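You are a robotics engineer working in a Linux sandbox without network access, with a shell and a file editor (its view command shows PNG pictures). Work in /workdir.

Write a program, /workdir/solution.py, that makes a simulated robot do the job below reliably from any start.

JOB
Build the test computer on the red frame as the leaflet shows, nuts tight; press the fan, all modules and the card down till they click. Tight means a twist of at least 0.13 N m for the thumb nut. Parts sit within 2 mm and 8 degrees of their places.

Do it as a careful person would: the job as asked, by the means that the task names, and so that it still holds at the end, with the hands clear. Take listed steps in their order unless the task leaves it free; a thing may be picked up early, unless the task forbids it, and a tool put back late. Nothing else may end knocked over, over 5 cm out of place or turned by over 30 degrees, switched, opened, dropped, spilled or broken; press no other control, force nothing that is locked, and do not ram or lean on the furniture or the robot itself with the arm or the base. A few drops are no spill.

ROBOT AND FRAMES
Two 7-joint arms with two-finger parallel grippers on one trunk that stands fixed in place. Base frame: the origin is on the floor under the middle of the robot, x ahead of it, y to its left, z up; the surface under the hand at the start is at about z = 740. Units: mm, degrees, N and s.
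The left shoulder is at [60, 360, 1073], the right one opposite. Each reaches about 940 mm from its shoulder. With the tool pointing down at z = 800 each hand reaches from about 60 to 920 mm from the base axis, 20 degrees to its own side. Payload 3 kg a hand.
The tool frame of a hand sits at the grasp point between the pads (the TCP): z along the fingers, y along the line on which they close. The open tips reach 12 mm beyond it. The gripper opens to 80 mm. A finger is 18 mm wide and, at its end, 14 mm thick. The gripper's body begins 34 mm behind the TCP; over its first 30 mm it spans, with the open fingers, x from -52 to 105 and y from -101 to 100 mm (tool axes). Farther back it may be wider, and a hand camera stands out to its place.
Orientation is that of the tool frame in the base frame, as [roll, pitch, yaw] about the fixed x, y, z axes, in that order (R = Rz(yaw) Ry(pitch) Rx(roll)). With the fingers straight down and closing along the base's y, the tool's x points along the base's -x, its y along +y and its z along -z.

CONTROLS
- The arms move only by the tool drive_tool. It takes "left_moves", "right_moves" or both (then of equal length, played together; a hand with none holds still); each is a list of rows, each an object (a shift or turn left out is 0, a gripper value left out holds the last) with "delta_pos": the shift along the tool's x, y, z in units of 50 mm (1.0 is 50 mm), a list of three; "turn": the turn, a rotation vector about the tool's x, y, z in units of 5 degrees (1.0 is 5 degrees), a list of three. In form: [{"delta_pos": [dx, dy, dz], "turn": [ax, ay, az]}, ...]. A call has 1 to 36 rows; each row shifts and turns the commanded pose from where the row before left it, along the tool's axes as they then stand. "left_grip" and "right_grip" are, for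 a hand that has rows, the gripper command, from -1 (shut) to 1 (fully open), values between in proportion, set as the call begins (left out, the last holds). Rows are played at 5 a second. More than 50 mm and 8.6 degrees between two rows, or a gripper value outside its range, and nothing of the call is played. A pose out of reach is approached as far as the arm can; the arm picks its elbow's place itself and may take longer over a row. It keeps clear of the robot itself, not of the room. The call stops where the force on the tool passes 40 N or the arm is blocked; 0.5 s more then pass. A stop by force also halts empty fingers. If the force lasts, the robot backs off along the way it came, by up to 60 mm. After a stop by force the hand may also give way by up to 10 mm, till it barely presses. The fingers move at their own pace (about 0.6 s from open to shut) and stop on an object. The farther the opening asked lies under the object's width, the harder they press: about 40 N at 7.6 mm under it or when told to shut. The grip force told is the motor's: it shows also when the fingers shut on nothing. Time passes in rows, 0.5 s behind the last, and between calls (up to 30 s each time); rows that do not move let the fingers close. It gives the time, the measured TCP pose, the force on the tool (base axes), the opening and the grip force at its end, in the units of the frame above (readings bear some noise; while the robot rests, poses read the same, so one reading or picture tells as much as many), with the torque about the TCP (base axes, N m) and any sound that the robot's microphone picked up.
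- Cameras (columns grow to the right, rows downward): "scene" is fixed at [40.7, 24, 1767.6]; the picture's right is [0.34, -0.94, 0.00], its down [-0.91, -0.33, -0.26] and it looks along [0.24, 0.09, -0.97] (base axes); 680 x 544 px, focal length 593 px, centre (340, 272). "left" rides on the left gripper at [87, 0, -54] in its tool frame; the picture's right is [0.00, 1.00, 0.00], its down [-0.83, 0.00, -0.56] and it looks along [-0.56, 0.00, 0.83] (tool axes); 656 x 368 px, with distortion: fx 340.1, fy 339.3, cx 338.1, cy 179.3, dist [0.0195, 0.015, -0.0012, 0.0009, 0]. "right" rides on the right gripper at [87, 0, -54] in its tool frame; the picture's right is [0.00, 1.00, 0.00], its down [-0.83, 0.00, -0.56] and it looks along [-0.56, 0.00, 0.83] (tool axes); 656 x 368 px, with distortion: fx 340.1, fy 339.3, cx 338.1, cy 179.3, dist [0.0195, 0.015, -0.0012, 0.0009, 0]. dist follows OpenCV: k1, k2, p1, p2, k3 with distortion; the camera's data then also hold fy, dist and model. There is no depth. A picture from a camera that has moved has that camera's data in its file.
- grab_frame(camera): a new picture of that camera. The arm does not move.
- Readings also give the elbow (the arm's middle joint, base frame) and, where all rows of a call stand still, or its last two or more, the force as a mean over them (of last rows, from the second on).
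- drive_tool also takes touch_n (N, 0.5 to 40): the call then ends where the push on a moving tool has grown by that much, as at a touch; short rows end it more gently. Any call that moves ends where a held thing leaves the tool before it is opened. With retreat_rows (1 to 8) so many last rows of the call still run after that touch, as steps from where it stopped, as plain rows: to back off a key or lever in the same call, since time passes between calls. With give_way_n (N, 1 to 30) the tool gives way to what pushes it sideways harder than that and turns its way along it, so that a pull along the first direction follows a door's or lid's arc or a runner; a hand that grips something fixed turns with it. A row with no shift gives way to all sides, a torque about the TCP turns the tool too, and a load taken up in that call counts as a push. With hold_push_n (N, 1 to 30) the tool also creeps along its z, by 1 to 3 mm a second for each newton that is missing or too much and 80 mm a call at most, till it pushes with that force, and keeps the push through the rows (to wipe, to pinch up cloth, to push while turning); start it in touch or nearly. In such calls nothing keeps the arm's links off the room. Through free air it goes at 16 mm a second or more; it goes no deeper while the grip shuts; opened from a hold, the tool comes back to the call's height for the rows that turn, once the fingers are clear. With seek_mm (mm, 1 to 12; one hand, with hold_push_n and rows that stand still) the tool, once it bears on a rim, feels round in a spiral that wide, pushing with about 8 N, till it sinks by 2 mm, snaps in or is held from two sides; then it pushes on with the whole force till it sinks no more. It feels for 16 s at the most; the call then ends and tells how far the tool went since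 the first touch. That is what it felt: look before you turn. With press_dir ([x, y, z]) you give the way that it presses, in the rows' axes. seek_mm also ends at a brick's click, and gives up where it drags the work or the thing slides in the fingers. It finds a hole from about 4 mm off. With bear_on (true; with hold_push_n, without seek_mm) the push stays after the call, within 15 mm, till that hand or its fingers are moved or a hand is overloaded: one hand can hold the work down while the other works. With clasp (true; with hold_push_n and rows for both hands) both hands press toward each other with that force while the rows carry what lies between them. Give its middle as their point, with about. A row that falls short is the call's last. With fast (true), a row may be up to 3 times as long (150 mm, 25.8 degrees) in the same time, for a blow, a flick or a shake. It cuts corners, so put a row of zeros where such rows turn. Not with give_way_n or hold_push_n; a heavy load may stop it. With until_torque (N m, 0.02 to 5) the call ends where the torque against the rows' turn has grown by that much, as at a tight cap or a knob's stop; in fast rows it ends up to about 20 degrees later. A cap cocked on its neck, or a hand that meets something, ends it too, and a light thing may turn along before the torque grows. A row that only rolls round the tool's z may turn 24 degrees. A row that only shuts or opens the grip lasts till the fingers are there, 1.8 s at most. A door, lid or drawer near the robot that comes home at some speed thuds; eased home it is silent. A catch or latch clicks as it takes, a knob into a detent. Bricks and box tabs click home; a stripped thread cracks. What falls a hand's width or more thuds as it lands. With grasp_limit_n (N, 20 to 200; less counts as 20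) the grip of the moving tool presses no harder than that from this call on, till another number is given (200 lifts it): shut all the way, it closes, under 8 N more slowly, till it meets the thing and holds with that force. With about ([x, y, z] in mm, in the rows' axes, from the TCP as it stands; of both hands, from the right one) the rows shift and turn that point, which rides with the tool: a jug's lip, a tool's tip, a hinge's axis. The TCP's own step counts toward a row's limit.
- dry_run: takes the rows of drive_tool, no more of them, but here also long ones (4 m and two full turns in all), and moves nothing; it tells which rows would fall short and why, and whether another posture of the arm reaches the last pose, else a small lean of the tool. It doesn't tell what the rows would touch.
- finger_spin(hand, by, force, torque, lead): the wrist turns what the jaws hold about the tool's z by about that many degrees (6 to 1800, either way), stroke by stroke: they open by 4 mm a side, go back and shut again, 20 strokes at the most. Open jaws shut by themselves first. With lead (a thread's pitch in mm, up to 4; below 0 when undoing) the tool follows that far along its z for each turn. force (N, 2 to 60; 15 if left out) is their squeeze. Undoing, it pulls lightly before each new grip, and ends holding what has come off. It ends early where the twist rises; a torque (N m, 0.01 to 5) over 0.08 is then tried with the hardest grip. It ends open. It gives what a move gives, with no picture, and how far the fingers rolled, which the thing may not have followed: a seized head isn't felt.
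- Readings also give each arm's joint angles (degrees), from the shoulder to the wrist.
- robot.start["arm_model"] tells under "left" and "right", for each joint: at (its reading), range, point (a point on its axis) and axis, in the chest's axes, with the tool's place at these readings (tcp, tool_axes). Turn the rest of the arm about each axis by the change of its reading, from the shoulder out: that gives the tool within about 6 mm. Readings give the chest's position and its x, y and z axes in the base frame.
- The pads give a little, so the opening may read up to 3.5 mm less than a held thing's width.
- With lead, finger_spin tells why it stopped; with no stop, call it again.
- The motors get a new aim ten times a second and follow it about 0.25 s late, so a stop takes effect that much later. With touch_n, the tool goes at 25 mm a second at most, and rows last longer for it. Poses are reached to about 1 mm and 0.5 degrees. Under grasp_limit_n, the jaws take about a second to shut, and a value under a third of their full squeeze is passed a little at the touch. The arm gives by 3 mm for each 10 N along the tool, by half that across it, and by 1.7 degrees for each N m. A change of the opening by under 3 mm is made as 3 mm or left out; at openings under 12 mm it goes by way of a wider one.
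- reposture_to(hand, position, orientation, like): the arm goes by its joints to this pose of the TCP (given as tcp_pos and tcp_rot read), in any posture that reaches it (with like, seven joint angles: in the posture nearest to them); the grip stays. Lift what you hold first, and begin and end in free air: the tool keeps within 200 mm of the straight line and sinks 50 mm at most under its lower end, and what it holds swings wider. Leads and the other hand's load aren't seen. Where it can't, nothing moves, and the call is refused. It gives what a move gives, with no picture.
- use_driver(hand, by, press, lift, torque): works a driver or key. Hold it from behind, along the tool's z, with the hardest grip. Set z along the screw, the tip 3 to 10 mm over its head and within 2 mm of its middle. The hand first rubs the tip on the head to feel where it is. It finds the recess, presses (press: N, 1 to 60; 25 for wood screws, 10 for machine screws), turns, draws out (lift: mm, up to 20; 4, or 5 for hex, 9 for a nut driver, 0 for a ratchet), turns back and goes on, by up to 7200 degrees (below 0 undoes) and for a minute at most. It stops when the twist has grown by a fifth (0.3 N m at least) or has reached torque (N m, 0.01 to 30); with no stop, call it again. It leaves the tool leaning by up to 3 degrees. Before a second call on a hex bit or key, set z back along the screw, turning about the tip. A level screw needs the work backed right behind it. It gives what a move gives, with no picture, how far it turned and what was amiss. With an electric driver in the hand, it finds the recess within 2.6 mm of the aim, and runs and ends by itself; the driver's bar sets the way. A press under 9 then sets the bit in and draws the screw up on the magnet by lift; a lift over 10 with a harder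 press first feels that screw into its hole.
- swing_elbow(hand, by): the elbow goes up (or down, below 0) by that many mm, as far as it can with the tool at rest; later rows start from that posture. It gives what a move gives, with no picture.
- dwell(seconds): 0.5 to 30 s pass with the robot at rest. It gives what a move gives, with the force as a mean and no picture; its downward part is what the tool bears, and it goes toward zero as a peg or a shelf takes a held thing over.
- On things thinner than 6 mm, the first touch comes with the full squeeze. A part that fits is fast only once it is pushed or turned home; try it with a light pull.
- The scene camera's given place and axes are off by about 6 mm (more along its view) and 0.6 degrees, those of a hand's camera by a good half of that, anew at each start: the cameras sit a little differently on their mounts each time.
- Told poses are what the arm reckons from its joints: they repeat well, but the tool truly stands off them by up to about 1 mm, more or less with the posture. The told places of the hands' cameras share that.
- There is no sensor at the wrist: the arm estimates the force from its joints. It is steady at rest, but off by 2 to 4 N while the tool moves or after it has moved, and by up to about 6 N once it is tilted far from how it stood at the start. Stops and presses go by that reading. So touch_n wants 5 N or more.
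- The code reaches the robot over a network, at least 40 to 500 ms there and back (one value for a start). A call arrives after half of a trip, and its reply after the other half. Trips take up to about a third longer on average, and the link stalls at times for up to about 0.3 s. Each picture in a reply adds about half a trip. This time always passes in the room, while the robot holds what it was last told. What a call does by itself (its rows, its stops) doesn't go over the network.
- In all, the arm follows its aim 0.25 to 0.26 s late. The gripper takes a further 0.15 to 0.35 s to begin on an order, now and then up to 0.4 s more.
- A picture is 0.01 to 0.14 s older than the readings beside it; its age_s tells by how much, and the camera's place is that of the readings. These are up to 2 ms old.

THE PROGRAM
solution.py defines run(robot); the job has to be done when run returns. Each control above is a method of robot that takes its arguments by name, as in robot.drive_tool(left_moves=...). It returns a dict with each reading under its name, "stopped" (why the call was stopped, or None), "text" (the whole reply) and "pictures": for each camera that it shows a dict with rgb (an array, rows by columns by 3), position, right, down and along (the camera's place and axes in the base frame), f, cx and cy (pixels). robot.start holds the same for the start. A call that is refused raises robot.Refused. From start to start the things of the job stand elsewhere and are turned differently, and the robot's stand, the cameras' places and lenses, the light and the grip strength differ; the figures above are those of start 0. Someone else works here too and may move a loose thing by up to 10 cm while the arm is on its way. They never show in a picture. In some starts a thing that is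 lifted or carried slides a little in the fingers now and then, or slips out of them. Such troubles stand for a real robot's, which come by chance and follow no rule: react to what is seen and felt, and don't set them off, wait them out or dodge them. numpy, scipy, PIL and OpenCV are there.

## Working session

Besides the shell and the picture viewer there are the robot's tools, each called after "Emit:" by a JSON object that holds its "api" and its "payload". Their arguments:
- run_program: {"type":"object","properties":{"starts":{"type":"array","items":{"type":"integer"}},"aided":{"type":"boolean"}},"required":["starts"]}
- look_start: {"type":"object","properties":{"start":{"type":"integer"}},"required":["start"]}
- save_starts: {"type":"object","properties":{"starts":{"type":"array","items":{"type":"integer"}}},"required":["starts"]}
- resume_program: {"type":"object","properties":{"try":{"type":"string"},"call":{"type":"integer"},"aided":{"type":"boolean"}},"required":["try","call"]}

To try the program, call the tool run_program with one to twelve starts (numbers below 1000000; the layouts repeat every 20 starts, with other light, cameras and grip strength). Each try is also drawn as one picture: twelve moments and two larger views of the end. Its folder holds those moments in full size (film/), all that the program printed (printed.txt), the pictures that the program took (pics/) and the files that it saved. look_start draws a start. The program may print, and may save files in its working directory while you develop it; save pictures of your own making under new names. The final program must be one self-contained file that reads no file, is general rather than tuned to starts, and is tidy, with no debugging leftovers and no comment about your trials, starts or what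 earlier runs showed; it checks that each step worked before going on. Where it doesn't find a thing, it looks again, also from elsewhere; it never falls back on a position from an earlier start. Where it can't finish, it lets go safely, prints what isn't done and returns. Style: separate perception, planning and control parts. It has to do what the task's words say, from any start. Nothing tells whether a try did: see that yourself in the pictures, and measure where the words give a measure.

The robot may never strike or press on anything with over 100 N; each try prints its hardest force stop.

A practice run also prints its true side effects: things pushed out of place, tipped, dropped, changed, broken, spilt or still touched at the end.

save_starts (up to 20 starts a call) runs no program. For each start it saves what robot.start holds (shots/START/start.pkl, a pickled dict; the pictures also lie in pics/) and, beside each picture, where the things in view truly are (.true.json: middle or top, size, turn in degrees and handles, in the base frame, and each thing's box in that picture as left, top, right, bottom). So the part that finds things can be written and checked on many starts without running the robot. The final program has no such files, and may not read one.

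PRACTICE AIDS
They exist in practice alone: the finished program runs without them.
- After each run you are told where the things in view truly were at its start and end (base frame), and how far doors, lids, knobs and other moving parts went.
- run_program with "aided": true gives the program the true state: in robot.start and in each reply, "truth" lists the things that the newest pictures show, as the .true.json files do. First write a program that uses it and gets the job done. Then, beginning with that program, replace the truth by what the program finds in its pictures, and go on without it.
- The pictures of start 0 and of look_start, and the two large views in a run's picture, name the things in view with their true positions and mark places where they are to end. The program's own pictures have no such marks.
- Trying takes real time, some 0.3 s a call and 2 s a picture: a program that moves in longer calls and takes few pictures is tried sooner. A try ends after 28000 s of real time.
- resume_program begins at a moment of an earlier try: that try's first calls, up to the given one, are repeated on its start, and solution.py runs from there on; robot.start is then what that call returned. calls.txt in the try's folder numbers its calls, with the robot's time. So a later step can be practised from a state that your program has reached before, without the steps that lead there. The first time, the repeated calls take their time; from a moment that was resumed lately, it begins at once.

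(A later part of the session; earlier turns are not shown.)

```bash
cd /workdir && ls && wc -l src/* dev/*.py && cat dev/mk && cat dev/build.sh && ls runs | tail -20
```

```text
__pycache__
dev
pics
runs
shots
solution.py
src
start0
     9 src/00_head.py
    98 src/10_geometry.py
   164 src/20_shapes.py
    64 src/25_parts.py
   127 src/26_kinds.py
    31 src/27_hand.py
   260 src/30_vision.py
   243 src/35_finding.py
   110 src/38_tracking.py
    98 src/50_kinematics.py
   114 src/55_planning.py
   264 src/56_grasping.py
   196 src/60_arm.py
    77 src/65_survey.py
   109 src/70_handling.py
   169 src/75_fitting.py
   114 src/80_job.py
    45 dev/ba.py
    44 dev/base.py
    38 dev/base2.py
    12 dev/dm.py
    30 dev/geo.py
   168 dev/hooks.py
    61 dev/kin.py
    18 dev/mont.py
    24 dev/orth.py
     6 dev/sub.py
    27 dev/t_find.py
    31 dev/t_plan.py
   100 dev/tools.py
   108 dev/x_common.py
  2959 total
#!/bin/bash
# mk [SCREW=0] [LAST=4] [SKIP=5,6] [RESUME=runs/x/stateNN.pk] [DUMP=0] [EXTRA=file]: builds solution.py with the dev hooks
cd /workdir; SCREW=1;LAST=99;SKIP=;RESUME=;DUMP=1;EXTRA=
for a in "$@"; do eval "$a"; done
[ -n "$RESUME" ] && RESUME=$(realpath $RESUME)
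echo "SCREW=$SCREW;LAST=$LAST;SKIP=[$SKIP];RESUME='$RESUME';DUMP=$DUMP" > /tmp/flags.py
dev/build.sh solution.py /tmp/flags.py dev/hooks.py $EXTRA; python3 -m pyflakes solution.py 2>/dev/null | grep -i undefined; python3 -c "import ast;ast.parse(open('solution.py').read())"
#!/bin/bash
# build.sh out [extra files]: concatenates src
cd /workdir; out=$1; shift
python3 - "$out" "$@" <<'P'
import sys,glob
fs=sorted(glob.glob('src/*.py'))+sys.argv[2:]
open(sys.argv[1],'w').write('\n\n\n'.join(open(f).read().strip('\n') for f in fs)+'\n')
P
016_start6
017_start6
018_start6
019_start6
020_start6
021_start20
021_start26
021_start37
021_start39
022_start37
023_start37
024_start37
025_start37
026_start37
026_start39
027_start44
027_start46
027_start49
027_start57
028_start49
```

```bash
cd /workdir && cat src/00_head.py src/10_geometry.py src/20_shapes.py src/25_parts.py
```

```text
"""Builds the test computer on the red frame, as the leaflet shows."""

import copy
import functools
import itertools

import cv2
import numpy as np
from scipy.spatial.transform import Rotation
# ----------------------------------------------------------------------------
# Geometry: poses are 4 x 4 matrices, lengths are mm, angles degrees
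# ----------------------------------------------------------------------------

UP = np.array([0.0, 0.0, 1.0])


def unit(v):
    v = np.asarray(v, float)
    return v / np.maximum(np.linalg.norm(v, axis=-1, keepdims=True), 1e-9)


def shift(x=0.0, y=0.0, z=0.0):
    pose = np.eye(4)
    pose[:3, 3] = x, y, z
    return pose


def turn(axis, angle=1.0):
    """A turn about 'x', 'y' or 'z', or by a rotation vector."""
    if isinstance(axis, str):
        axis = np.eye(3)["xyz".index(axis)]
    pose = np.eye(4)
    pose[:3, :3] = Rotation.from_rotvec(np.asarray(axis, float) * angle, degrees=True).as_matrix()
    return pose


def placed(pose, point):
    """The same orientation at another place."""
    pose = pose.copy()
    pose[:3, 3] = point
    return pose


def raised(pose, height):
    return shift(z=height) @ pose


def backed(tool, distance):
    """A tool pose drawn back along its fingers."""
    return tool @ shift(z=-distance)


def inverse(pose):
    return placed(placed(pose, 0).T, -pose[:3, :3].T @ pose[:3, 3])


def apply(pose, points):
    return np.asarray(points, float) @ pose[:3, :3].T + pose[:3, 3]


def rotation_vector(pose):
    return Rotation.from_matrix(pose[:3, :3]).as_rotvec(degrees=True)


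def nudged(pose, step):
    """Shifted by step[:3] and turned about its own origin by step[3:], both in outer axes."""
    return placed(turn(step[3:]) @ pose, pose[:3, 3] + step[:3])


def difference(a, b):
    """The step that nudges pose b to pose a."""
    return np.r_[a[:3, 3] - b[:3, 3], rotation_vector(a @ inverse(b))]


def poses_between(a, b, count):
    """Poses along the straight way from a to b, both included."""
    step = difference(b, a)
    return [nudged(a, step * i / count) for i in range(count + 1)]


def angle_between(a, b):
    return float(np.degrees(np.arccos(np.clip(unit(a) @ unit(b), -1, 1))))


def bearing(v):
    return float(np.degrees(np.arctan2(v[1], v[0])))


def wrapped(angle, period=360.0):
    return (angle + period / 2) % period - period / 2


def frame_from(y_axis, z_axis, point):
    """A pose with this z axis, and its y axis as near to y_axis as can be."""
    z = unit(z_axis)
    x = unit(np.cross(y_axis, z))
    pose = shift(*point)
    pose[:3, :3] = np.c_[x, np.cross(z, x), z]
    return pose


def aligning(a, b):
    """The smallest turn that brings direction a to direction b."""
    return turn(unit(np.cross(a, b)), angle_between(a, b))


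DOWN = turn("y", 180)
# ----------------------------------------------------------------------------
# Shapes: every thing is a few boxes and cylinders, each of one material
# ----------------------------------------------------------------------------

# Colour of a material: range of log(R/G), of log(B/G) and of the brightest channel,
# in a picture that is balanced so that the mat is grey at 0.45.
MATERIALS = {
    "black": ((-0.25, 0.45), (-0.25, 0.3), (0.0, 0.36)),
    "grey": ((-0.12, 0.12), (-0.15, 0.15), (0.12, 0.62)),
    "metal": ((-0.12, 0.22), (-0.3, 0.15), (0.14, 2.0)),
    "steel": ((-0.12, 0.22), (-0.3, 0.15), (0.3, 2.0)),
    "white": ((-0.08, 0.16), (-0.24, 0.1), (0.17, 2.0)),
    "hole": ((-1.0, 1.2), (-1.5, 1.0), (0.0, 0.9)),
    "red": ((0.5, 2.5), (-0.5, 0.3), (0.12, 2.0)),
    "blue": ((-1.2, -0.12), (0.2, 1.2), (0.08, 2.0)),
    "green": ((-2.0, -0.25), (-0.9, -0.05), (0.08, 2.0)),
    "gold": ((0.0, 0.55), (-3.0, -0.6), (0.12, 2.0)),
    "ring": ((0.0, 0.4), (-1.2, -0.2), (0.3, 2.0)),
}
MATERIAL_NAMES = list(MATERIALS)
SHINY = [MATERIAL_NAMES.index(name) for name in ("gold", "ring")]


def box(x, y, z, material, traced=True):
    """A box from three (low, high) ranges; a single number r stands for (-r, r).

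    A solid that is not traced hides things and is in the way, but gives no edges.
    """
    ranges = [(-r, r) if np.isscalar(r) else r for r in (x, y, z)]
    return [(np.array(ranges, float).T, -1, MATERIAL_NAMES.index(material), traced)]


def around(middle, half):
    return middle - half, middle + half


def cylinder(x, y, radius, z, material, traced=True):
    (corners, _, colour, _), = box(around(x, radius), around(y, radius), z, material)
    return [(corners, 2, colour, traced)]


def socket(x, y, half_x, half_y, z, material, wall=2.0):
    """An open box with thin walls."""
    inner_x, inner_y = half_x - wall, half_y - wall
    return (box(around(x, half_x), around(y, half_y), z, material)
            + box(around(x, inner_x), around(y, inner_y), (z[1] - 0.5, z[1] + 0.02), "hole", False))


class Shape:
    def __init__(self, *solids):
        solids = [solid for group in solids for solid in group]
        self.low, self.high = np.array([solid[0] for solid in solids]).transpose(1, 0, 2)
        self.axis, self.material, self.traced = (np.array([solid[i] for solid in solids]) for i in (1, 2, 3))
        self.bounds = np.array([self.low.min(0), self.high.max(0)])
        self.radius = float(np.linalg.norm(self.bounds[1] - self.bounds[0]) / 2)
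        self._edges = self._fixed_edges()

    def _fixed_edges(self, spacing=1.5):
        """Points on box edges and cylinder rims: solid, place within it (0 to 1), tangent, crowd.

        The crowd is the number of neighbours that share a point's error in the model.
        """
        rows = [np.zeros((0, 8))]
        for i in np.flatnonzero(self.traced):
            size = self.high[i] - self.low[i]
            if self.axis[i] < 0:
                for a in np.flatnonzero(size > 2.5):
                    count = int(min(size[a] / spacing, 8 + size[a] / 4))
                    for corner in itertools.product((0, 1), repeat=2):
                        place = np.insert(np.tile(corner, (count, 1)).astype(float), a,
                                          np.linspace(1 / size[a], 1 - 1 / size[a], count), axis=1)
                        rows.append(np.c_[np.full(count, i), place, np.tile(np.eye(3)[a], (count, 1)),
                                          np.full(count, count * min(1, 40 / size[a]))])
            else:
                a = self.axis[i]
                count = int(max(14, np.pi * size[a - 1] / spacing))
                phase = np.arange(count) * 2 * np.pi / count
                ring = np.c_[np.cos(phase), np.sin(phase)]
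                for end in (0, 1):
                    rows.append(np.c_[np.full(count, i), np.insert(ring / 2 + 0.5, a, end, axis=1),
                                      np.insert(ring[:, ::-1] * (-1, 1), a, 0, axis=1), np.full(count, count / 6)])
        return np.concatenate(rows)

    def edges(self, eye):
        """All edge points, with the outlines of cylinders as they are seen from the eye."""
        rows = [self._edges]
        for i in np.flatnonzero(self.traced & (self.axis >= 0)):
            a, size = self.axis[i], self.high[i] - self.low[i]
            to_eye = np.delete(eye - (self.low[i] + self.high[i]) / 2, a)
            near = size[a - 1] / 2 / max(np.linalg.norm(to_eye), 1e-6)
            if size[a] > 2.5 and near < 0.8:
                count = int(size[a] / 1.2)
                along = np.linspace(0.8 / size[a], 1 - 0.8 / size[a], count)
                for side in (-1, 1):
                    phase = np.arctan2(to_eye[1], to_eye[0]) + side * np.arccos(near)
                    ring = np.tile([np.cos(phase), np.sin(phase)], (count, 1))
                    rows.append(np.c_[np.full(count, i), np.insert(ring / 2 + 0.5, a, along, axis=1),
                                      np.tile(np.eye(3)[a], (count, 1)), np.full(count, count)])
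        rows = np.concatenate(rows)
        solid = rows[:, 0].astype(int)
        return self.low[solid] + rows[:, 1:4] * (self.high - self.low)[solid], rows[:, 4:7], rows[:, [0, 1, 2, 3, 7]]

    def cast(self, eye, rays):
        """For rays eye + t * ray: the first t that hits, the solid and the face's axis."""
        rays = np.where(np.abs(rays) < 1e-9, 1e-9, rays)
        first, second = (self.low - eye) / rays[:, None], (self.high - eye) / rays[:, None]
        near, far = np.minimum(first, second), np.maximum(first, second)
        face, enter, leave = near.argmax(2), near.max(2), far.min(2)
        for i in np.flatnonzero(self.axis >= 0):
            a = self.axis[i]
            start = np.delete(eye - (self.low[i] + self.high[i]) / 2, a)
            flat = np.delete(rays, a, axis=1)
            square, half = (flat ** 2).sum(1), flat @ start
            gap = half ** 2 - square * (start @ start - ((self.high[i] - self.low[i])[a - 1] / 2) ** 2)
            root = np.sqrt(np.maximum(gap, 0))
            side = (-half - root) / square
            face[:, i] = np.where(side > near[:, i, a], 3, a)
            enter[:, i] = np.maximum(side, near[:, i, a])
            leave[:, i] = np.where(gap > 0, np.minimum((root - half) / square, far[:, i, a]), -1)
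        enter = np.where((enter < leave) & (enter > 0), enter, np.inf)
        solid, rows = enter.argmin(1), np.arange(len(rays))
        return enter[rows, solid], solid, face[rows, solid]

    def distance(self, points):
        """How far points lie outside the shape (below 0: inside)."""
        offset = np.abs(points[:, None] - (self.low + self.high) / 2)
        half = (self.high - self.low) / 2
        over = offset - half
        for i in np.flatnonzero(self.axis >= 0):
            across = [k for k in range(3) if k != self.axis[i]]
            over[:, i, across[0]] = np.linalg.norm(offset[:, i, across], axis=1) - half[i, across[0]]
            over[:, i, across[1]] = -1e3
        return (np.linalg.norm(np.maximum(over, 0), axis=2) + np.minimum(over.max(2), 0)).min(1)

    def surface(self, spacing):
        """Points all over the solids."""
        clouds = []
        for low, high, a in zip(self.low, self.high, self.axis):
            counts = np.maximum(np.ceil((high - low) / spacing).astype(int) + 1, 2 if a < 0 else 3)
            grid = np.stack(np.meshgrid(*[np.linspace(-1, 1, n) for n in counts]), -1).reshape(-1, 3)
            grid = grid[np.abs(grid).max(1) > 0.999]
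            if a >= 0:
                across = [k for k in range(3) if k != a]
                flat = grid[:, across]
                grid[:, across] = unit(flat) * np.abs(flat).max(1, keepdims=True)
            clouds.append((low + high) / 2 + grid * (high - low) / 2)
        return np.concatenate(clouds)


class Body:
    """A shape at a pose in the base frame."""

    def __init__(self, shape, pose):
        self.shape, self.pose = shape, pose

    @property
    def middle(self):
        return apply(self.pose, self.shape.bounds.mean(0))

    def cast(self, eye, rays):
        return self.shape.cast(apply(inverse(self.pose), eye), rays @ self.pose[:3, :3])

    def distance(self, points):
        return self.shape.distance(apply(inverse(self.pose), points))
# The parts, each in the axes that it has in the finished computer: x toward the drive's
# slot, y toward the memory modules, z up.
CORNERS = [(-1, 1), (1, 1), (-1, -1), (1, -1)]
HOLES = [(78.0 * i, 78.0 * j) for i, j in CORNERS]


def at_corners(half, solid):
    return [piece for i, j in CORNERS for piece in solid(half * i, half * j)]


# The frame's origin lies on its top, in the middle of the four studs.
FRAME = Shape(
    box((-96.65, 152.65), 94.65, (-4.5, 0), "red"),
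    at_corners(78, lambda x, y: cylinder(x, y, 2, (0, 10.5), "hole", False) + cylinder(x, y, 1.8, (10.5, 20), "metal")),
    socket(130, 0, 7.4, 53.5, (0, 16), "black"))
SPACER = Shape(cylinder(0, 0, 6, 6, "white"), cylinder(0, 0, 2.1, 6.02, "hole"))
NUT = Shape(cylinder(0, 0, 10, (-5, 5), "gold"), cylinder(0, 0, 5, (-10, -5), "gold"),
            cylinder(0, 0, 2.0, (-10.02, 5.02), "hole"))
BOARD = Shape(
    box(85, 85, (-1.6, 0), "blue"),
    at_corners(78, lambda x, y: cylinder(x, y, 4.7, (-0.1, 0.02), "ring") + cylinder(x, y, 2.3, (-0.1, 0.04), "hole")),
    box(68, around(64, 3.8), (0, 7.3), "gold"), box(68, around(44, 3.8), (0, 7.3), "gold"),
    box((-85, -63), (6, 32), (0, 26), "metal"), box((-85, -63), (-20, 4), (0, 22), "metal"),
    box((-85, -63), (-41, -23), (0, 28), "metal"),
    box(around(-10, 17), around(-6, 17), (0, 2.4), "white"),
    box((-31, -29), around(-6, 21.2), (0, 5.7), "black"), box((9, 11), around(-6, 21.2), (0, 5.7), "black"),
    [piece for x in ((-29, -22), (2, 9)) for y in ((-27.2, -25.2), (13.2, 15.2))
     for piece in box(x, y, (0, 5.7), "black", False)],
    cylinder(-42, -6, 1.6, (0, 16.5), "gold"), cylinder(22, -6, 1.6, (0, 16.5), "gold"),
    [piece for y in range(-18, 23, 10)
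     for piece in cylinder(42, y, 3, (0, 7.2), "black", False) + cylinder(42, y, 2.9, (7.2, 7.4), "metal")],
    box((54, 74), (-8, 12), (0, 0.8), "black"), box((-50, -42), (22, 30), (0, 0.8), "black"),
    box((-55, -45), (-57, -47), (0, 0.8), "black"), box((4, 12), (-52, -44), (0, 0.8), "black"),
    socket(-24, -44, 12.3, 3.8, (0, 7.4), "black"), socket(52, -42, 26, 6.1, (0, 10), "metal"),
    socket(-15, -72, 28, 3.4, (0, 7), "black"))
PROCESSOR = Shape(box(18.9, 18.9, (0, 1.6), "green"), box(15.7, 15.7, (1.6, 4.7), "metal"))
SINK = Shape(
    box(25, 25, (0, 24), "metal"), box(39, 7, (0, 2.7), "metal"),
    cylinder(-32, 0, 2.3, (-0.02, 2.72), "hole"), cylinder(32, 0, 2.3, (-0.02, 2.72), "hole"),
    at_corners(20, lambda x, y: cylinder(x, y, 1.6, (24, 31), "metal", False)))
FAN = Shape(box(25, 25, (0, 15), "black"), cylinder(0, 0, 7.5, (14, 15.02), "white"),
            at_corners(20, lambda x, y: cylinder(x, y, 1.9, (-0.02, 15.02), "hole")))
CELL = Shape([(np.array([[-10, -1.6, 0], [10, 1.6, 20]], float), 1, MATERIAL_NAMES.index("steel"), True)])
MEMORY = Shape(box(63, 2.8, (8, 31.5), "green"), box(66.5, 0.7, (0, 31), "green"))
DRIVE = Shape(box(3.5, 50, (0, 70), "black"))
POWER = Shape(box(26, 0.8, (17.5, 40), "gold"), box(26, 5, (8, 17.5), "white"), box(23, 3.5, (0, 8), "white"),
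              [piece for x in (-16, 0, 16) for piece in box(around(x, 5), 5.4, (22, 34.5), "black")])
CARD = Shape(box(42, 0.8, (8, 52), "red"), box((-30, 20), 0.8, (0, 8), "gold"),
             box((-42, -22), 7, (34, 49), "metal"), box((-8.5, 7), 2, (21, 36), "black"))

# The work mat with what is fixed on it, in the axes of the frame as that stands on it at first.
MAT = Shape(box((-322, 378), (-190, 120), (-18, -10), "grey"), box(1500, 1500, (-80, -18), "hole", False))
HOLDERS = Shape(
    socket(208, 35, 6.3, 70, (-10, 5), "grey"), socket(254, 35, 6.3, 70, (-10, 5), "grey"),
    socket(310, 40, 6.8, 53.3, (-10, 5), "grey"), socket(353, -10, 4.7, 13.2, (-10, 0.7), "grey"),
    socket(253, -87, 45.3, 4.1, (-10, 6), "grey"), socket(266, -153, 29.2, 8.2, (-10, 5.4), "grey"),
    [piece for x in (-180, -280) for piece in box(around(x, 3), (-38, 82), (-10, -3), "grey", False)],
    box(around(-282, 12), around(-135, 12), (-10, -3), "grey", False), cylinder(367, 110, 6, (-10, -7), "metal", False))
FRAME_TOP = 758.0  # the frame on the mat on the table

# The room behind the mat in which the leaflet leans, and that round an arm's column and shoulder.
LEAFLET = Shape(box((-310, 400), (0, 400), (-20, 340), "hole", False))
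LEAFLET_POSE = shift(0, 152, -18) @ turn("x", -36.4)
COLUMN = Shape(*[cylinder(0, 0, radius, z, "white") for radius, z in ((104, (-350, -225)), (88, (-225, -75)), (130, 75))])
```

```bash
cd /workdir && cat src/26_kinds.py src/27_hand.py src/30_vision.py
```

```text
X, Y, Z = np.eye(3)
SHUT = 0.7  # the opening of fingers with nothing between them is less than this


class Pinch:
    """A way to hold a part: a point between the pads, depth mm ahead of the TCP, and the line across them.

    lean is the most that the fingers may lean from the part's z while it is put in (below 0: not for that).
    leeway is how far along each of the part's axes the pads may lie off the point where they must.
    """

    def __init__(self, point, across, width, depth, lean=30.0, cost=0.0, leeway=(0, 0, 0)):
        self.pose = frame_from(across, Y if across[2] else -Z, point)
        self.width, self.depth, self.lean, self.cost, self.leeway = width, depth, lean, cost, leeway

    def feels_right(self, gap):
        """Whether the fingers' opening suits the pinch, as the pads give a little."""
        return -3.6 < gap - self.width < 1.5 and (gap > SHUT or self.width < 2)


def all_round(width, depth, leeway, asides=(0,)):
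    return [Pinch(aside * turn("z", yaw)[:3, 0], turn("z", yaw)[:3, 1], width, depth, 10 if aside else 25,
                  0.6 * (yaw % 30 > 0) + 1.5 * abs(aside), (0, 0, leeway))
            for yaw in range(0, 180, 15) for aside in asides]


def tipped(axis, period, *angles):
    return [(turn(axis, angle), period) for angle in angles]


def yaws(step):
    return [turn("z", yaw) for yaw in range(0, 360, step)]


class Kind:
    """A sort of part: how it shows in a picture, how it can stand or lie, and how it can be held.

    cue and spot: what marks it out from above, and the radius of that mark.
    stances: the turns in which it can rest, each with the yaw after which it looks the same again.
    alike: the turns after which it fits its place as before.  stands: its poses in the mat's holders.
    thin: it stands upright only in a slot.
    """

    def __init__(self, name, shape, cue, spot, stances, pinches, alike=(np.eye(4),), stands=(), thin=False):
        self.name, self.shape, self.cue, self.spot = name, shape, cue, spot
        self.stances, self.pinches, self.alike, self.stands, self.thin = stances, pinches, alike, stands, thin
        self.round = stances[0][1] == 0
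        self.cloud = shape.surface(max(shape.radius / 12, 2.0))

    def orientations(self):
        step = float(np.clip(np.degrees(6 / self.shape.radius), 9, 30))
        return [turn("z", yaw) @ stance for stance, period in self.stances
                for yaw in np.linspace(0, period, max(int(period / step), 1), endpoint=False)]


SPACERS = Kind("spacer", SPACER, "bright", 6, tipped("y", 0, 0) + tipped("y", 180, 90),
               all_round(12, 8.5, 5, (0, 3, -3)) + [Pinch((0, 0, 0), Z, 12, 8.5, -1, 1, (5, 5, 0))], yaws(30))
NUTS = Kind("thumb nut", NUT, "gold", 10, tipped("y", 0, 0, 180) + tipped("y", 360, 45, 90), all_round(20, 10, 2),
            yaws(30))
BOARDS = Kind("board", BOARD, "blue", 80, tipped("y", 360, 0), [Pinch((-10, 9, 3.5), X, 42.5, 10, 16)])
PROCESSORS = Kind("processor", PROCESSOR, "green", 22, tipped("y", 90, 0),
                  [Pinch((0, 0, 0.9), Y, 38, 10), Pinch((0, 0, 3.2), Y, 31.4, 10.9, 10, 3)],
                  stands=[shift(-282, -135, -3) @ turn("z", 5)])
CELLS = Kind("clock cell", CELL, "bright", 8, tipped("x", 180, 0) + tipped("x", 0, 90),
             [Pinch((0, 0, 16.5), Y, 3.2, 8, 46)],
             [shift(z=10) @ turn("y", angle) @ shift(z=-10) for angle in range(-45, 46, 15)],
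             [shift(353, -10, -10) @ turn("z", 90)], thin=True)
SINKS = Kind("heat sink", SINK, "ribbed", 25, tipped("y", 180, 0), [Pinch((0, 0, 21), Y, 50, 8)], yaws(180))
FANS = Kind("fan", FAN, "hub", 8, tipped("y", 90, 0), [Pinch((0, 0, 7.5), across, 50, 7.5, 16) for across in (X, Y)],
            yaws(90))
MEMORIES = Kind("memory module", MEMORY, "green", 25, tipped("x", 180, 0, 90),
                [Pinch((0, 0, 28), Y, 5.6, 10, 8), Pinch((40, 0, 28), Y, 5.6, 10, 8, 3),
                 *[Pinch((-10, y, 15.7), Z, 31.5, 10, -1) for y in (-0.7, 0.7)]],
                stands=[shift(x, 35, -10) @ turn("z", 90) for x in (208, 254)], thin=True)
DRIVES = Kind("drive", DRIVE, "dark", 40, tipped("y", 180, 0, 90),
              [Pinch((0, 0, 60), X, 7, 4), Pinch((0, 35, 60), X, 7, 4, 8, 3), Pinch((0, -15, 35), Z, 70, 10, -1)],
              stands=[shift(310, 40, -10)], thin=True)
POWERS = Kind("power module", POWER, "gold", 20, tipped("x", 180, 0) + tipped("x", 360, 90),
              [Pinch((0, 0, 28), Y, 10.8, 8, 16), Pinch((0, 0, 13), X, 52, 8, -1)],
              stands=[shift(266, -153, -10)], thin=True)
CARDS = Kind("card", CARD, "red", 32, tipped("x", 360, 0, 90, -90),
             [Pinch((-5, 0, 45), Y, 1.6, 6, 8), Pinch((14, 0, 45), Y, 1.6, 6, 8, 1), Pinch((28, 0, 45), Y, 1.6, 6, 8, 2),
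              *[Pinch((-32, y, 41.5), X, 20, 9.5, -1) for y in (-4.5, 4.5)]],
             stands=[shift(253, -87, -10) @ turn("z", yaw) for yaw in (0, 180)], thin=True)

# What is in the kit, large parts first.
KIT = {BOARDS: 1, DRIVES: 1, MEMORIES: 2, CARDS: 1, POWERS: 1, SINKS: 1, FANS: 1, PROCESSORS: 1, CELLS: 1,
       NUTS: 4, SPACERS: 4}


class Part(Body):
    def __init__(self, kind, pose):
        super().__init__(kind.shape, pose)
        self.kind = kind
        self.score, self.shots = 1.0, []  # how sure it is that the part is there, and the near shots of it

    @property
    def cloud(self):
        return apply(self.pose, self.kind.cloud)

    @property
    def tilt(self):
        return angle_between(self.pose[:3, 2], UP)


class Step:
    """One part of the leaflet: its seat on the frame (base None) or on another part, and how it is made fast.

    mouth is the height over the seat at which the part meets its studs, pins or slot.
    """

    def __init__(self, kind, base, seat, mouth, fastening=None):
        self.kind, self.base, self.seat, self.mouth, self.fastening = kind, base, seat, mouth, fastening


STEPS = [
    *[Step(SPACERS, None, shift(x, y, 6), 20) for x, y in HOLES],
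    Step(BOARDS, None, shift(z=13.6), 8),
    *[Step(NUTS, BOARDS, shift(x, y, 10), 7.8, "screw") for x, y in HOLES],
    Step(PROCESSORS, BOARDS, shift(-10, -6, 2.4), 3.3),
    Step(CELLS, BOARDS, shift(-24, -44), 7.4),
    Step(SINKS, BOARDS, shift(-10, -6, 7.4), 9.1),
    Step(FANS, SINKS, shift(z=24), 7, "click"),
    *[Step(MEMORIES, BOARDS, shift(0, y), 7.3, "click") for y in (44, 64)],
    Step(DRIVES, None, shift(130), 16),
    Step(CARDS, BOARDS, shift(-10, -72), 7, "click"),
    Step(POWERS, BOARDS, shift(52, -42), 10, "click")]
# The hand, in the tool's axes.
WIDEST = 80.0


def on_finger(side, gap, pieces):
    return [solid for x, across, *rest in pieces
            for solid in box(x, sorted(side * (gap / 2 + y) for y in across), *rest)]


@functools.lru_cache(64)
def fingers(gap):
    slices = [(9, 14, (3, 12)), (9.5, 14.5, (-4, 3)), (10, 18, (-10, -4)), (10.5, 22, (-18, -10)), (10.5, 26, (-34, -18))]
    return Shape(*[on_finger(side, gap, [(x, (0, y), z, "black", False) for x, y, z in slices]) for side in (-1, 1)])


@functools.lru_cache(64)
def finger_cloud(gap):
    return fingers(gap).surface(3.5)


# The gripper's body, the camera on its bracket, and the wrist.
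PALM = Shape(*[box(x, y, z, "white", False) for x, y, z in [
    (17, 101, (-44, -34)), (30, 101, (-100, -44)), ((-52, -30), 20, (-78, -38)), ((30, 80), 14, (-100, -60)),
    ((86, 104), 16, (-85, -44)), ((74, 114), 16, (-85, -58)), (50, 50, (-260, -100)), ((-72, 0), (-78, 0), (-165, -115))]])
PALM_CLOUD = PALM.surface(7.0)

# The sides of the open fingertips that the hand's camera sees.
FINGER_FACES = [Shape(on_finger(side, WIDEST, [
    ((8.98, 9), (1.5, 9.2), (-4, 9.3), "black", True), ((8.98, 9), (9.2, 14.3), (-4, 9.3), "white", True),
    ((8.98, 9), (-2, 1.5), (-7, 9.3), "black", False), ((8.98, 9), (1.5, 9.2), (-7, -4), "black", False),
    ((8.98, 9), (9.2, 14.3), (-7, -4), "white", False)])) for side in (-1, 1)]
# ----------------------------------------------------------------------------
# Perception, first part: pictures, and fitting shapes to their edges
# ----------------------------------------------------------------------------

EDGE_NOISE = 0.5  # pixels
MODEL_ERROR = 0.2  # mm


class Lens:
    """What is learnt about one hand camera: its offset from the told place, and its colour balance."""

    def __init__(self):
        self.offset = np.eye(4)
        self.balance = np.ones(3)


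class Shot:
    """A picture with its camera, and the bodies that rode on the hand when it was taken."""

    def __init__(self, picture, lens, riders=()):
        self.lens, self.riders = lens, list(riders)
        self.raw = cv2.GaussianBlur(np.asarray(picture["rgb"])[..., :3].astype(np.float32) / 255, (0, 0), 0.6)
        self.size = np.array(self.raw.shape[1::-1])
        self.told = frame_from(picture["down"], picture["along"], picture["position"])
        self.focal = np.array([picture["f"], picture.get("fy", picture["f"])], float)
        self.centre = np.array([picture["cx"], picture["cy"]], float)
        self.distortion = np.array(picture.get("dist", np.zeros(5)), float)

    def seen_from_tool(self):
        """The same shot with the tool's axes in place of the base's."""
        shot = copy.copy(self)
        shot.told, shot.tool = inverse(self.tool) @ self.told, np.eye(4)
        shot.riders = [Body(rider.shape, inverse(self.tool) @ rider.pose) for rider in self.riders]
        return shot

    @property
    def pose(self):
        return self.told @ self.lens.offset

    @property
    def eye(self):
        return self.pose[:3, 3]

    def project(self, points):
        """Pixels of points in the base frame; what lies behind the camera falls far outside."""
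        local = apply(inverse(self.pose), points)
        flat = np.clip(local[..., :2] / np.maximum(local[..., 2:], 1e-3), -3, 3)
        x, y, square = flat[..., 0], flat[..., 1], (flat ** 2).sum(-1)
        k1, k2, p1, p2, k3 = self.distortion
        gain = 1 + square * (k1 + square * (k2 + square * k3))
        bent = np.stack([x * gain + 2 * p1 * x * y + p2 * (square + 2 * x * x),
                         y * gain + 2 * p2 * x * y + p1 * (square + 2 * y * y)], -1)
        return np.where(local[..., 2:] > 20, bent * self.focal + self.centre, -1e4)

    def rays(self, pixels):
        """Directions in the base frame, scaled to a depth of 1."""
        flat = cv2.undistortPoints(((np.asarray(pixels, float) - self.centre) / self.focal).reshape(-1, 1, 2),
                                   np.eye(3), self.distortion).reshape(-1, 2)
        return np.c_[flat, np.ones(len(flat))] @ self.pose[:3, :3].T

    def inside(self, pixels, border=2):
        return ((pixels >= border) & (pixels <= self.size - 1 - border)).all(-1)

    def shows(self, points):
        """Which points lie in the picture and are not hidden by the hand."""
        inside = self.inside(self.project(points), 4)
        inside[inside] = first_hit(self.riders, self.eye, points[inside] - self.eye)[0] > 1
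        return inside

    def worth(self, points):
        """How well the shot shows points: best from near by and from straight above."""
        rays = points - self.eye
        return self.shows(points) * unit(rays)[:, 2] ** 4 / np.linalg.norm(rays, axis=1)

    def colours(self, pixels):
        """Balanced colours at an (n, m, 2) array of pixels."""
        pixels = pixels.astype(np.float32)
        return self.lens.balance.astype(np.float32) * cv2.remap(
            self.raw, pixels[..., 0], pixels[..., 1], cv2.INTER_LINEAR, borderMode=cv2.BORDER_REPLICATE)

    def suit(self, tints, material):
        """Like likeness, but glare that whitens the picture suits any shiny material."""
        glare = (np.abs(tints - tint(self.lens.balance)) < 0.05).all(-1) & np.isin(material, SHINY)
        return np.maximum(likeness(tints, material), 0.8 * glare)


def tint(colours):
    """log(R/G), log(B/G) and brightness."""
    logs = np.log(colours + 0.03)
    return np.stack([logs[..., 0] - logs[..., 1], logs[..., 2] - logs[..., 1], colours.max(-1)], -1)


def likeness(tints, material):
    """From 0 to 1: how well tints suit a material (a name, or indices with -1 for anything)."""
    if isinstance(material, str):
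        material = MATERIAL_NAMES.index(material)
    ranges = np.array([*MATERIALS.values(), [(-9, 9)] * 3])[material]
    outside = np.maximum(np.maximum(ranges[..., 0] - tints, tints - ranges[..., 1]), 0) / (0.1, 0.14, 0.07)
    return 1 / (1 + (outside ** 2).sum(-1))


def first_hit(bodies, eye, rays):
    """What rays meet first among the bodies: depth, and a row of body, solid, face and material (-1: nothing)."""
    depth, what = np.full(len(rays), np.inf), np.full((len(rays), 4), -1)
    direction = unit(rays)
    for number, body in enumerate(bodies):
        to_body = body.middle - eye
        rows = np.flatnonzero(to_body @ to_body - (direction @ to_body) ** 2 < body.shape.radius ** 2)
        if len(rows):
            distance, solid, face = body.cast(eye, rays[rows])
            nearer = distance < depth[rows]
            depth[rows[nearer]] = distance[nearer]
            what[rows[nearer]] = np.c_[np.full(len(rows), number), solid, face, body.shape.material[solid]][nearer]
    return depth, what


class Trace:
    """The edges of a body that one shot should show, and where the picture has them."""

    def __init__(self, shot, body, others):
        self.shot, self.body = shot, body
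        eye, scene = shot.eye, [body] + [other for other in others if other is not body]
        local, tangent, source = body.shape.edges(apply(inverse(body.pose), eye))
        rays = apply(body.pose, local) - eye
        across = np.cross(rays, tangent @ body.pose[:3, :3].T)
        length = np.linalg.norm(rays, axis=1)
        keep = shot.inside(shot.project(eye + rays), 5) & (np.linalg.norm(across, axis=1) > 0.25 * length)
        local, rays, length, source = local[keep], rays[keep], length[keep], source[keep]
        across = unit(across[keep]) * length[:, None] / shot.focal[0]
        depth, what = map(np.array, zip(*[first_hit(scene, eye, rays + s * across) for s in (-0.15, 0.15)]))
        behind = (depth - 1) * length
        own = (what[..., 0] == 0) & ((np.abs(behind) < 1) | (what[..., 1] == source[:, 0]) & (what[..., 2] == 3))
        own &= behind > -3
        flush = own.all(0) & (what[0, :, 2:] == what[1, :, 2:]).all(1)
        keep = own.any(0) & ~(~own & (behind < -1)).any(0) & ~flush
        self.local, self.source, rays, across = local[keep], source[keep], rays[keep], across[keep]
        near = what[:, keep, 3]
        self.materials = np.array([first_hit(scene, eye, rays + s * across)[1][:, 3] for s in (-2.2, 2.2)])
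        # A crease within one material shows faintly; an edge with another close beside it is read less exactly.
        self.worth = np.where(near[0] == near[1], 0.35, 1.0) * np.where((near == self.materials).all(0), 1.0, 0.4)
        self.variance = EDGE_NOISE ** 2 + self.source[:, 4] * (MODEL_ERROR * shot.focal[0] / length[keep]) ** 2
        self.normal = unit(shot.project(eye + rays + across) - shot.project(eye + rays))
        self.target, self.weight = np.zeros(len(rays)), np.zeros(len(rays))

    def sweep(self, reach):
        """Finds the one shift in the picture that suits all edges best, and tells how well (0 to 1)."""
        if not len(self.local):
            return 0.0
        pixels = self.shot.project(apply(self.body.pose, self.local))
        steps = np.arange(-(reach // 1.5), reach // 1.5 + 1) * 1.5
        shifts = np.stack(np.meshgrid(steps, steps), -1).reshape(-1, 2)
        shifts = shifts[np.linalg.norm(shifts, axis=1) <= reach]
        few = slice(None, None, len(pixels) // 120 + 1)
        places = pixels[few, None] + shifts
        sides = [self.shot.colours(places + s * self.normal[few, None]) for s in (-2.0, 2.0)]
        tints = [tint(side) for side in sides]
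        strength = np.linalg.norm(sides[0] - sides[1], axis=2) / ((tints[0] + tints[1])[..., 2] / 2 + 0.15)
        first, second = self.materials[:, few, None]
        score = self.shot.suit(tints[0], first) * self.shot.suit(tints[1], second) / (1 + (0.15 / (strength + 1e-6)) ** 2)
        total = self.worth[few] @ (score * self.shot.inside(places)) / (self.worth[few].sum() + 3)
        best = (total * (1 - 0.15 * (shifts ** 2).sum(1) / reach ** 2)).argmax()
        self.target, self.weight = ((pixels + shifts[best]) * self.normal).sum(1), self.worth * total[best]
        return float(total[best])

    def search(self, reach):
        """Finds the best edge within reach pixels of each point; over a long reach they all go together."""
        if reach > 8 or not len(self.local):
            self.sweep(reach)
            return
        pixels = self.shot.project(apply(self.body.pose, self.local))
        steps = np.arange(-2 * reach - 5, 2 * reach + 6) / 2
        line = pixels[:, None] + steps[:, None] * self.normal[:, None]
        along = (self.normal[:, ::-1] * (-1, 1))[:, None]
        colours = sum(self.shot.colours(line + s * along) for s in (-1.2, 0, 1.2)) / 3
        tints = tint(colours)
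        slope = np.linalg.norm(colours[:, 2:] - colours[:, :-2], axis=2)[:, 3:-3]
        before, peak, after = slope[:, :-2], slope[:, 1:-1], slope[:, 2:]
        first, second = self.materials[:, :, None]
        suits = self.shot.suit(tints[:, :-10], first) * self.shot.suit(tints[:, 10:], second)
        swapped = likeness(tints[:, :-10], second) * likeness(tints[:, 10:], first)
        suits = suits * np.where(first == second, 1, 1 - 0.5 * swapped / np.maximum(suits, swapped))
        strength = peak / (tints[:, 5:-5, 2] + 0.1)
        score = suits * strength ** 2 / (strength ** 2 + 0.06 ** 2) * ((peak >= before) & (peak > after))
        score = score * self.shot.inside(line[:, 5:-5], 3) * np.where(first == second, 1, 2)
        best = (score * np.exp(-(steps[5:-5] / reach) ** 2)).argmax(1)
        rows = np.arange(len(best))
        a, b, c = before[rows, best], peak[rows, best], after[rows, best]
        fine = np.clip((a - c) / np.minimum(a - 2 * b + c, -1e-6) / 4, -0.25, 0.25)
        self.target = (pixels * self.normal).sum(1) + steps[5:-5][best] + fine
        self.weight = self.worth * np.minimum(score[rows, best], 1)

    def errors(self):
        """Pixels from each edge point to its edge, and how these shrink as the point moves."""
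        points, pose = apply(self.body.pose, self.local), self.shot.pose
        seen = apply(inverse(pose), points)
        slope = np.c_[self.normal, -(self.normal * seen[:, :2]).sum(1) / seen[:, 2]]
        slope = (slope * self.shot.focal[0] / seen[:, 2:]) @ pose[:3, :3].T
        return self.target - (self.shot.project(points) * self.normal).sum(1), slope, points


def levers(slope, points, origin):
    """How pixels change with a shift (mm) and a turn (degrees) about the origin."""
    return np.c_[slope, np.radians(np.cross(points - origin, slope))]


def robust_weights(trace, errors, scale):
    return trace.weight / (1 + (errors / scale) ** 2) ** 2 / trace.variance


def agreement(traces):
    """The share of the expected edges that the pictures show within a pixel."""
    found = sum((trace.weight * np.exp(-trace.errors()[0] ** 2)).sum() for trace in traces)
    return found / (sum(trace.worth.sum() for trace in traces) + 5)


def fit(body, shots, freedom, others=(), reaches=(8, 4, 2, 2), axes=None):
    """Moves a body till its edges lie on those in the shots, and returns their agreement.

    freedom tells how far it may be off (three shifts, three turns), in the base's axes or in those of axes.
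    """
    basis = np.kron(np.eye(2), np.eye(3) if axes is None else axes[:3, :3].T)
    prior = basis.T @ np.diag(1 / np.maximum(freedom, 1e-3) ** 2) @ basis
    start, traces = body.pose, []
    for reach in reaches:
        traces = [Trace(shot, body, [*others, *shot.riders]) for shot in shots]
        for trace in traces:
            trace.search(reach)
        for scale in (reach, reach / 2, max(reach / 3, 0.8)):
            matrix, vector = prior.copy(), prior @ difference(start, body.pose)
            for trace in traces:
                errors, slope, points = trace.errors()
                rows = levers(slope, points, body.pose[:3, 3])
                weighted = rows.T * robust_weights(trace, errors, scale)
                matrix += weighted @ rows
                vector += weighted @ errors
            body.pose = nudged(body.pose, np.linalg.solve(matrix, vector))
    return agreement(traces)


def calibrate(lens, shots, level):
    """Finds a hand camera's offset from the open fingers and from a level body that several shots show."""
    prior = np.diag(1 / np.array([3, 3, 5, 0.4, 0.4, 0.4, 10, 10, 0.5, 0.01, 0.01, 10]) ** 2)
    start = placed(level.pose, (*level.pose[:2, 3], FRAME_TOP))
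    for reach in (30, 6, 3, 2, 2):
        traces = [Trace(shot, level, shot.riders) for shot in shots]
        traces += [Trace(shot, Body(face, shot.tool), []) for shot in shots for face in FINGER_FACES]
        for trace in traces:
            trace.search(reach)
        for scale in (reach, reach / 2, max(reach / 3, 0.8)):
            matrix, vector = prior.copy(), prior @ np.r_[difference(np.eye(4), lens.offset), difference(start, level.pose)]
            for trace in traces:
                errors, slope, points = trace.errors()
                rows = np.c_[-levers(slope, points, trace.shot.eye) @ np.kron(np.eye(2), trace.shot.told[:3, :3]),
                             levers(slope, points, level.pose[:3, 3]) * (trace.body is level)]
                weighted = rows.T * robust_weights(trace, errors, scale) * (1 if trace.body is level else 4)
                matrix += weighted @ rows
                vector += weighted @ errors
            step = np.linalg.solve(matrix, vector)
            lens.offset, level.pose = nudged(lens.offset, step[:6]), nudged(level.pose, step[6:])
    return agreement(traces[:len(shots)]), agreement(traces[len(shots):])
```

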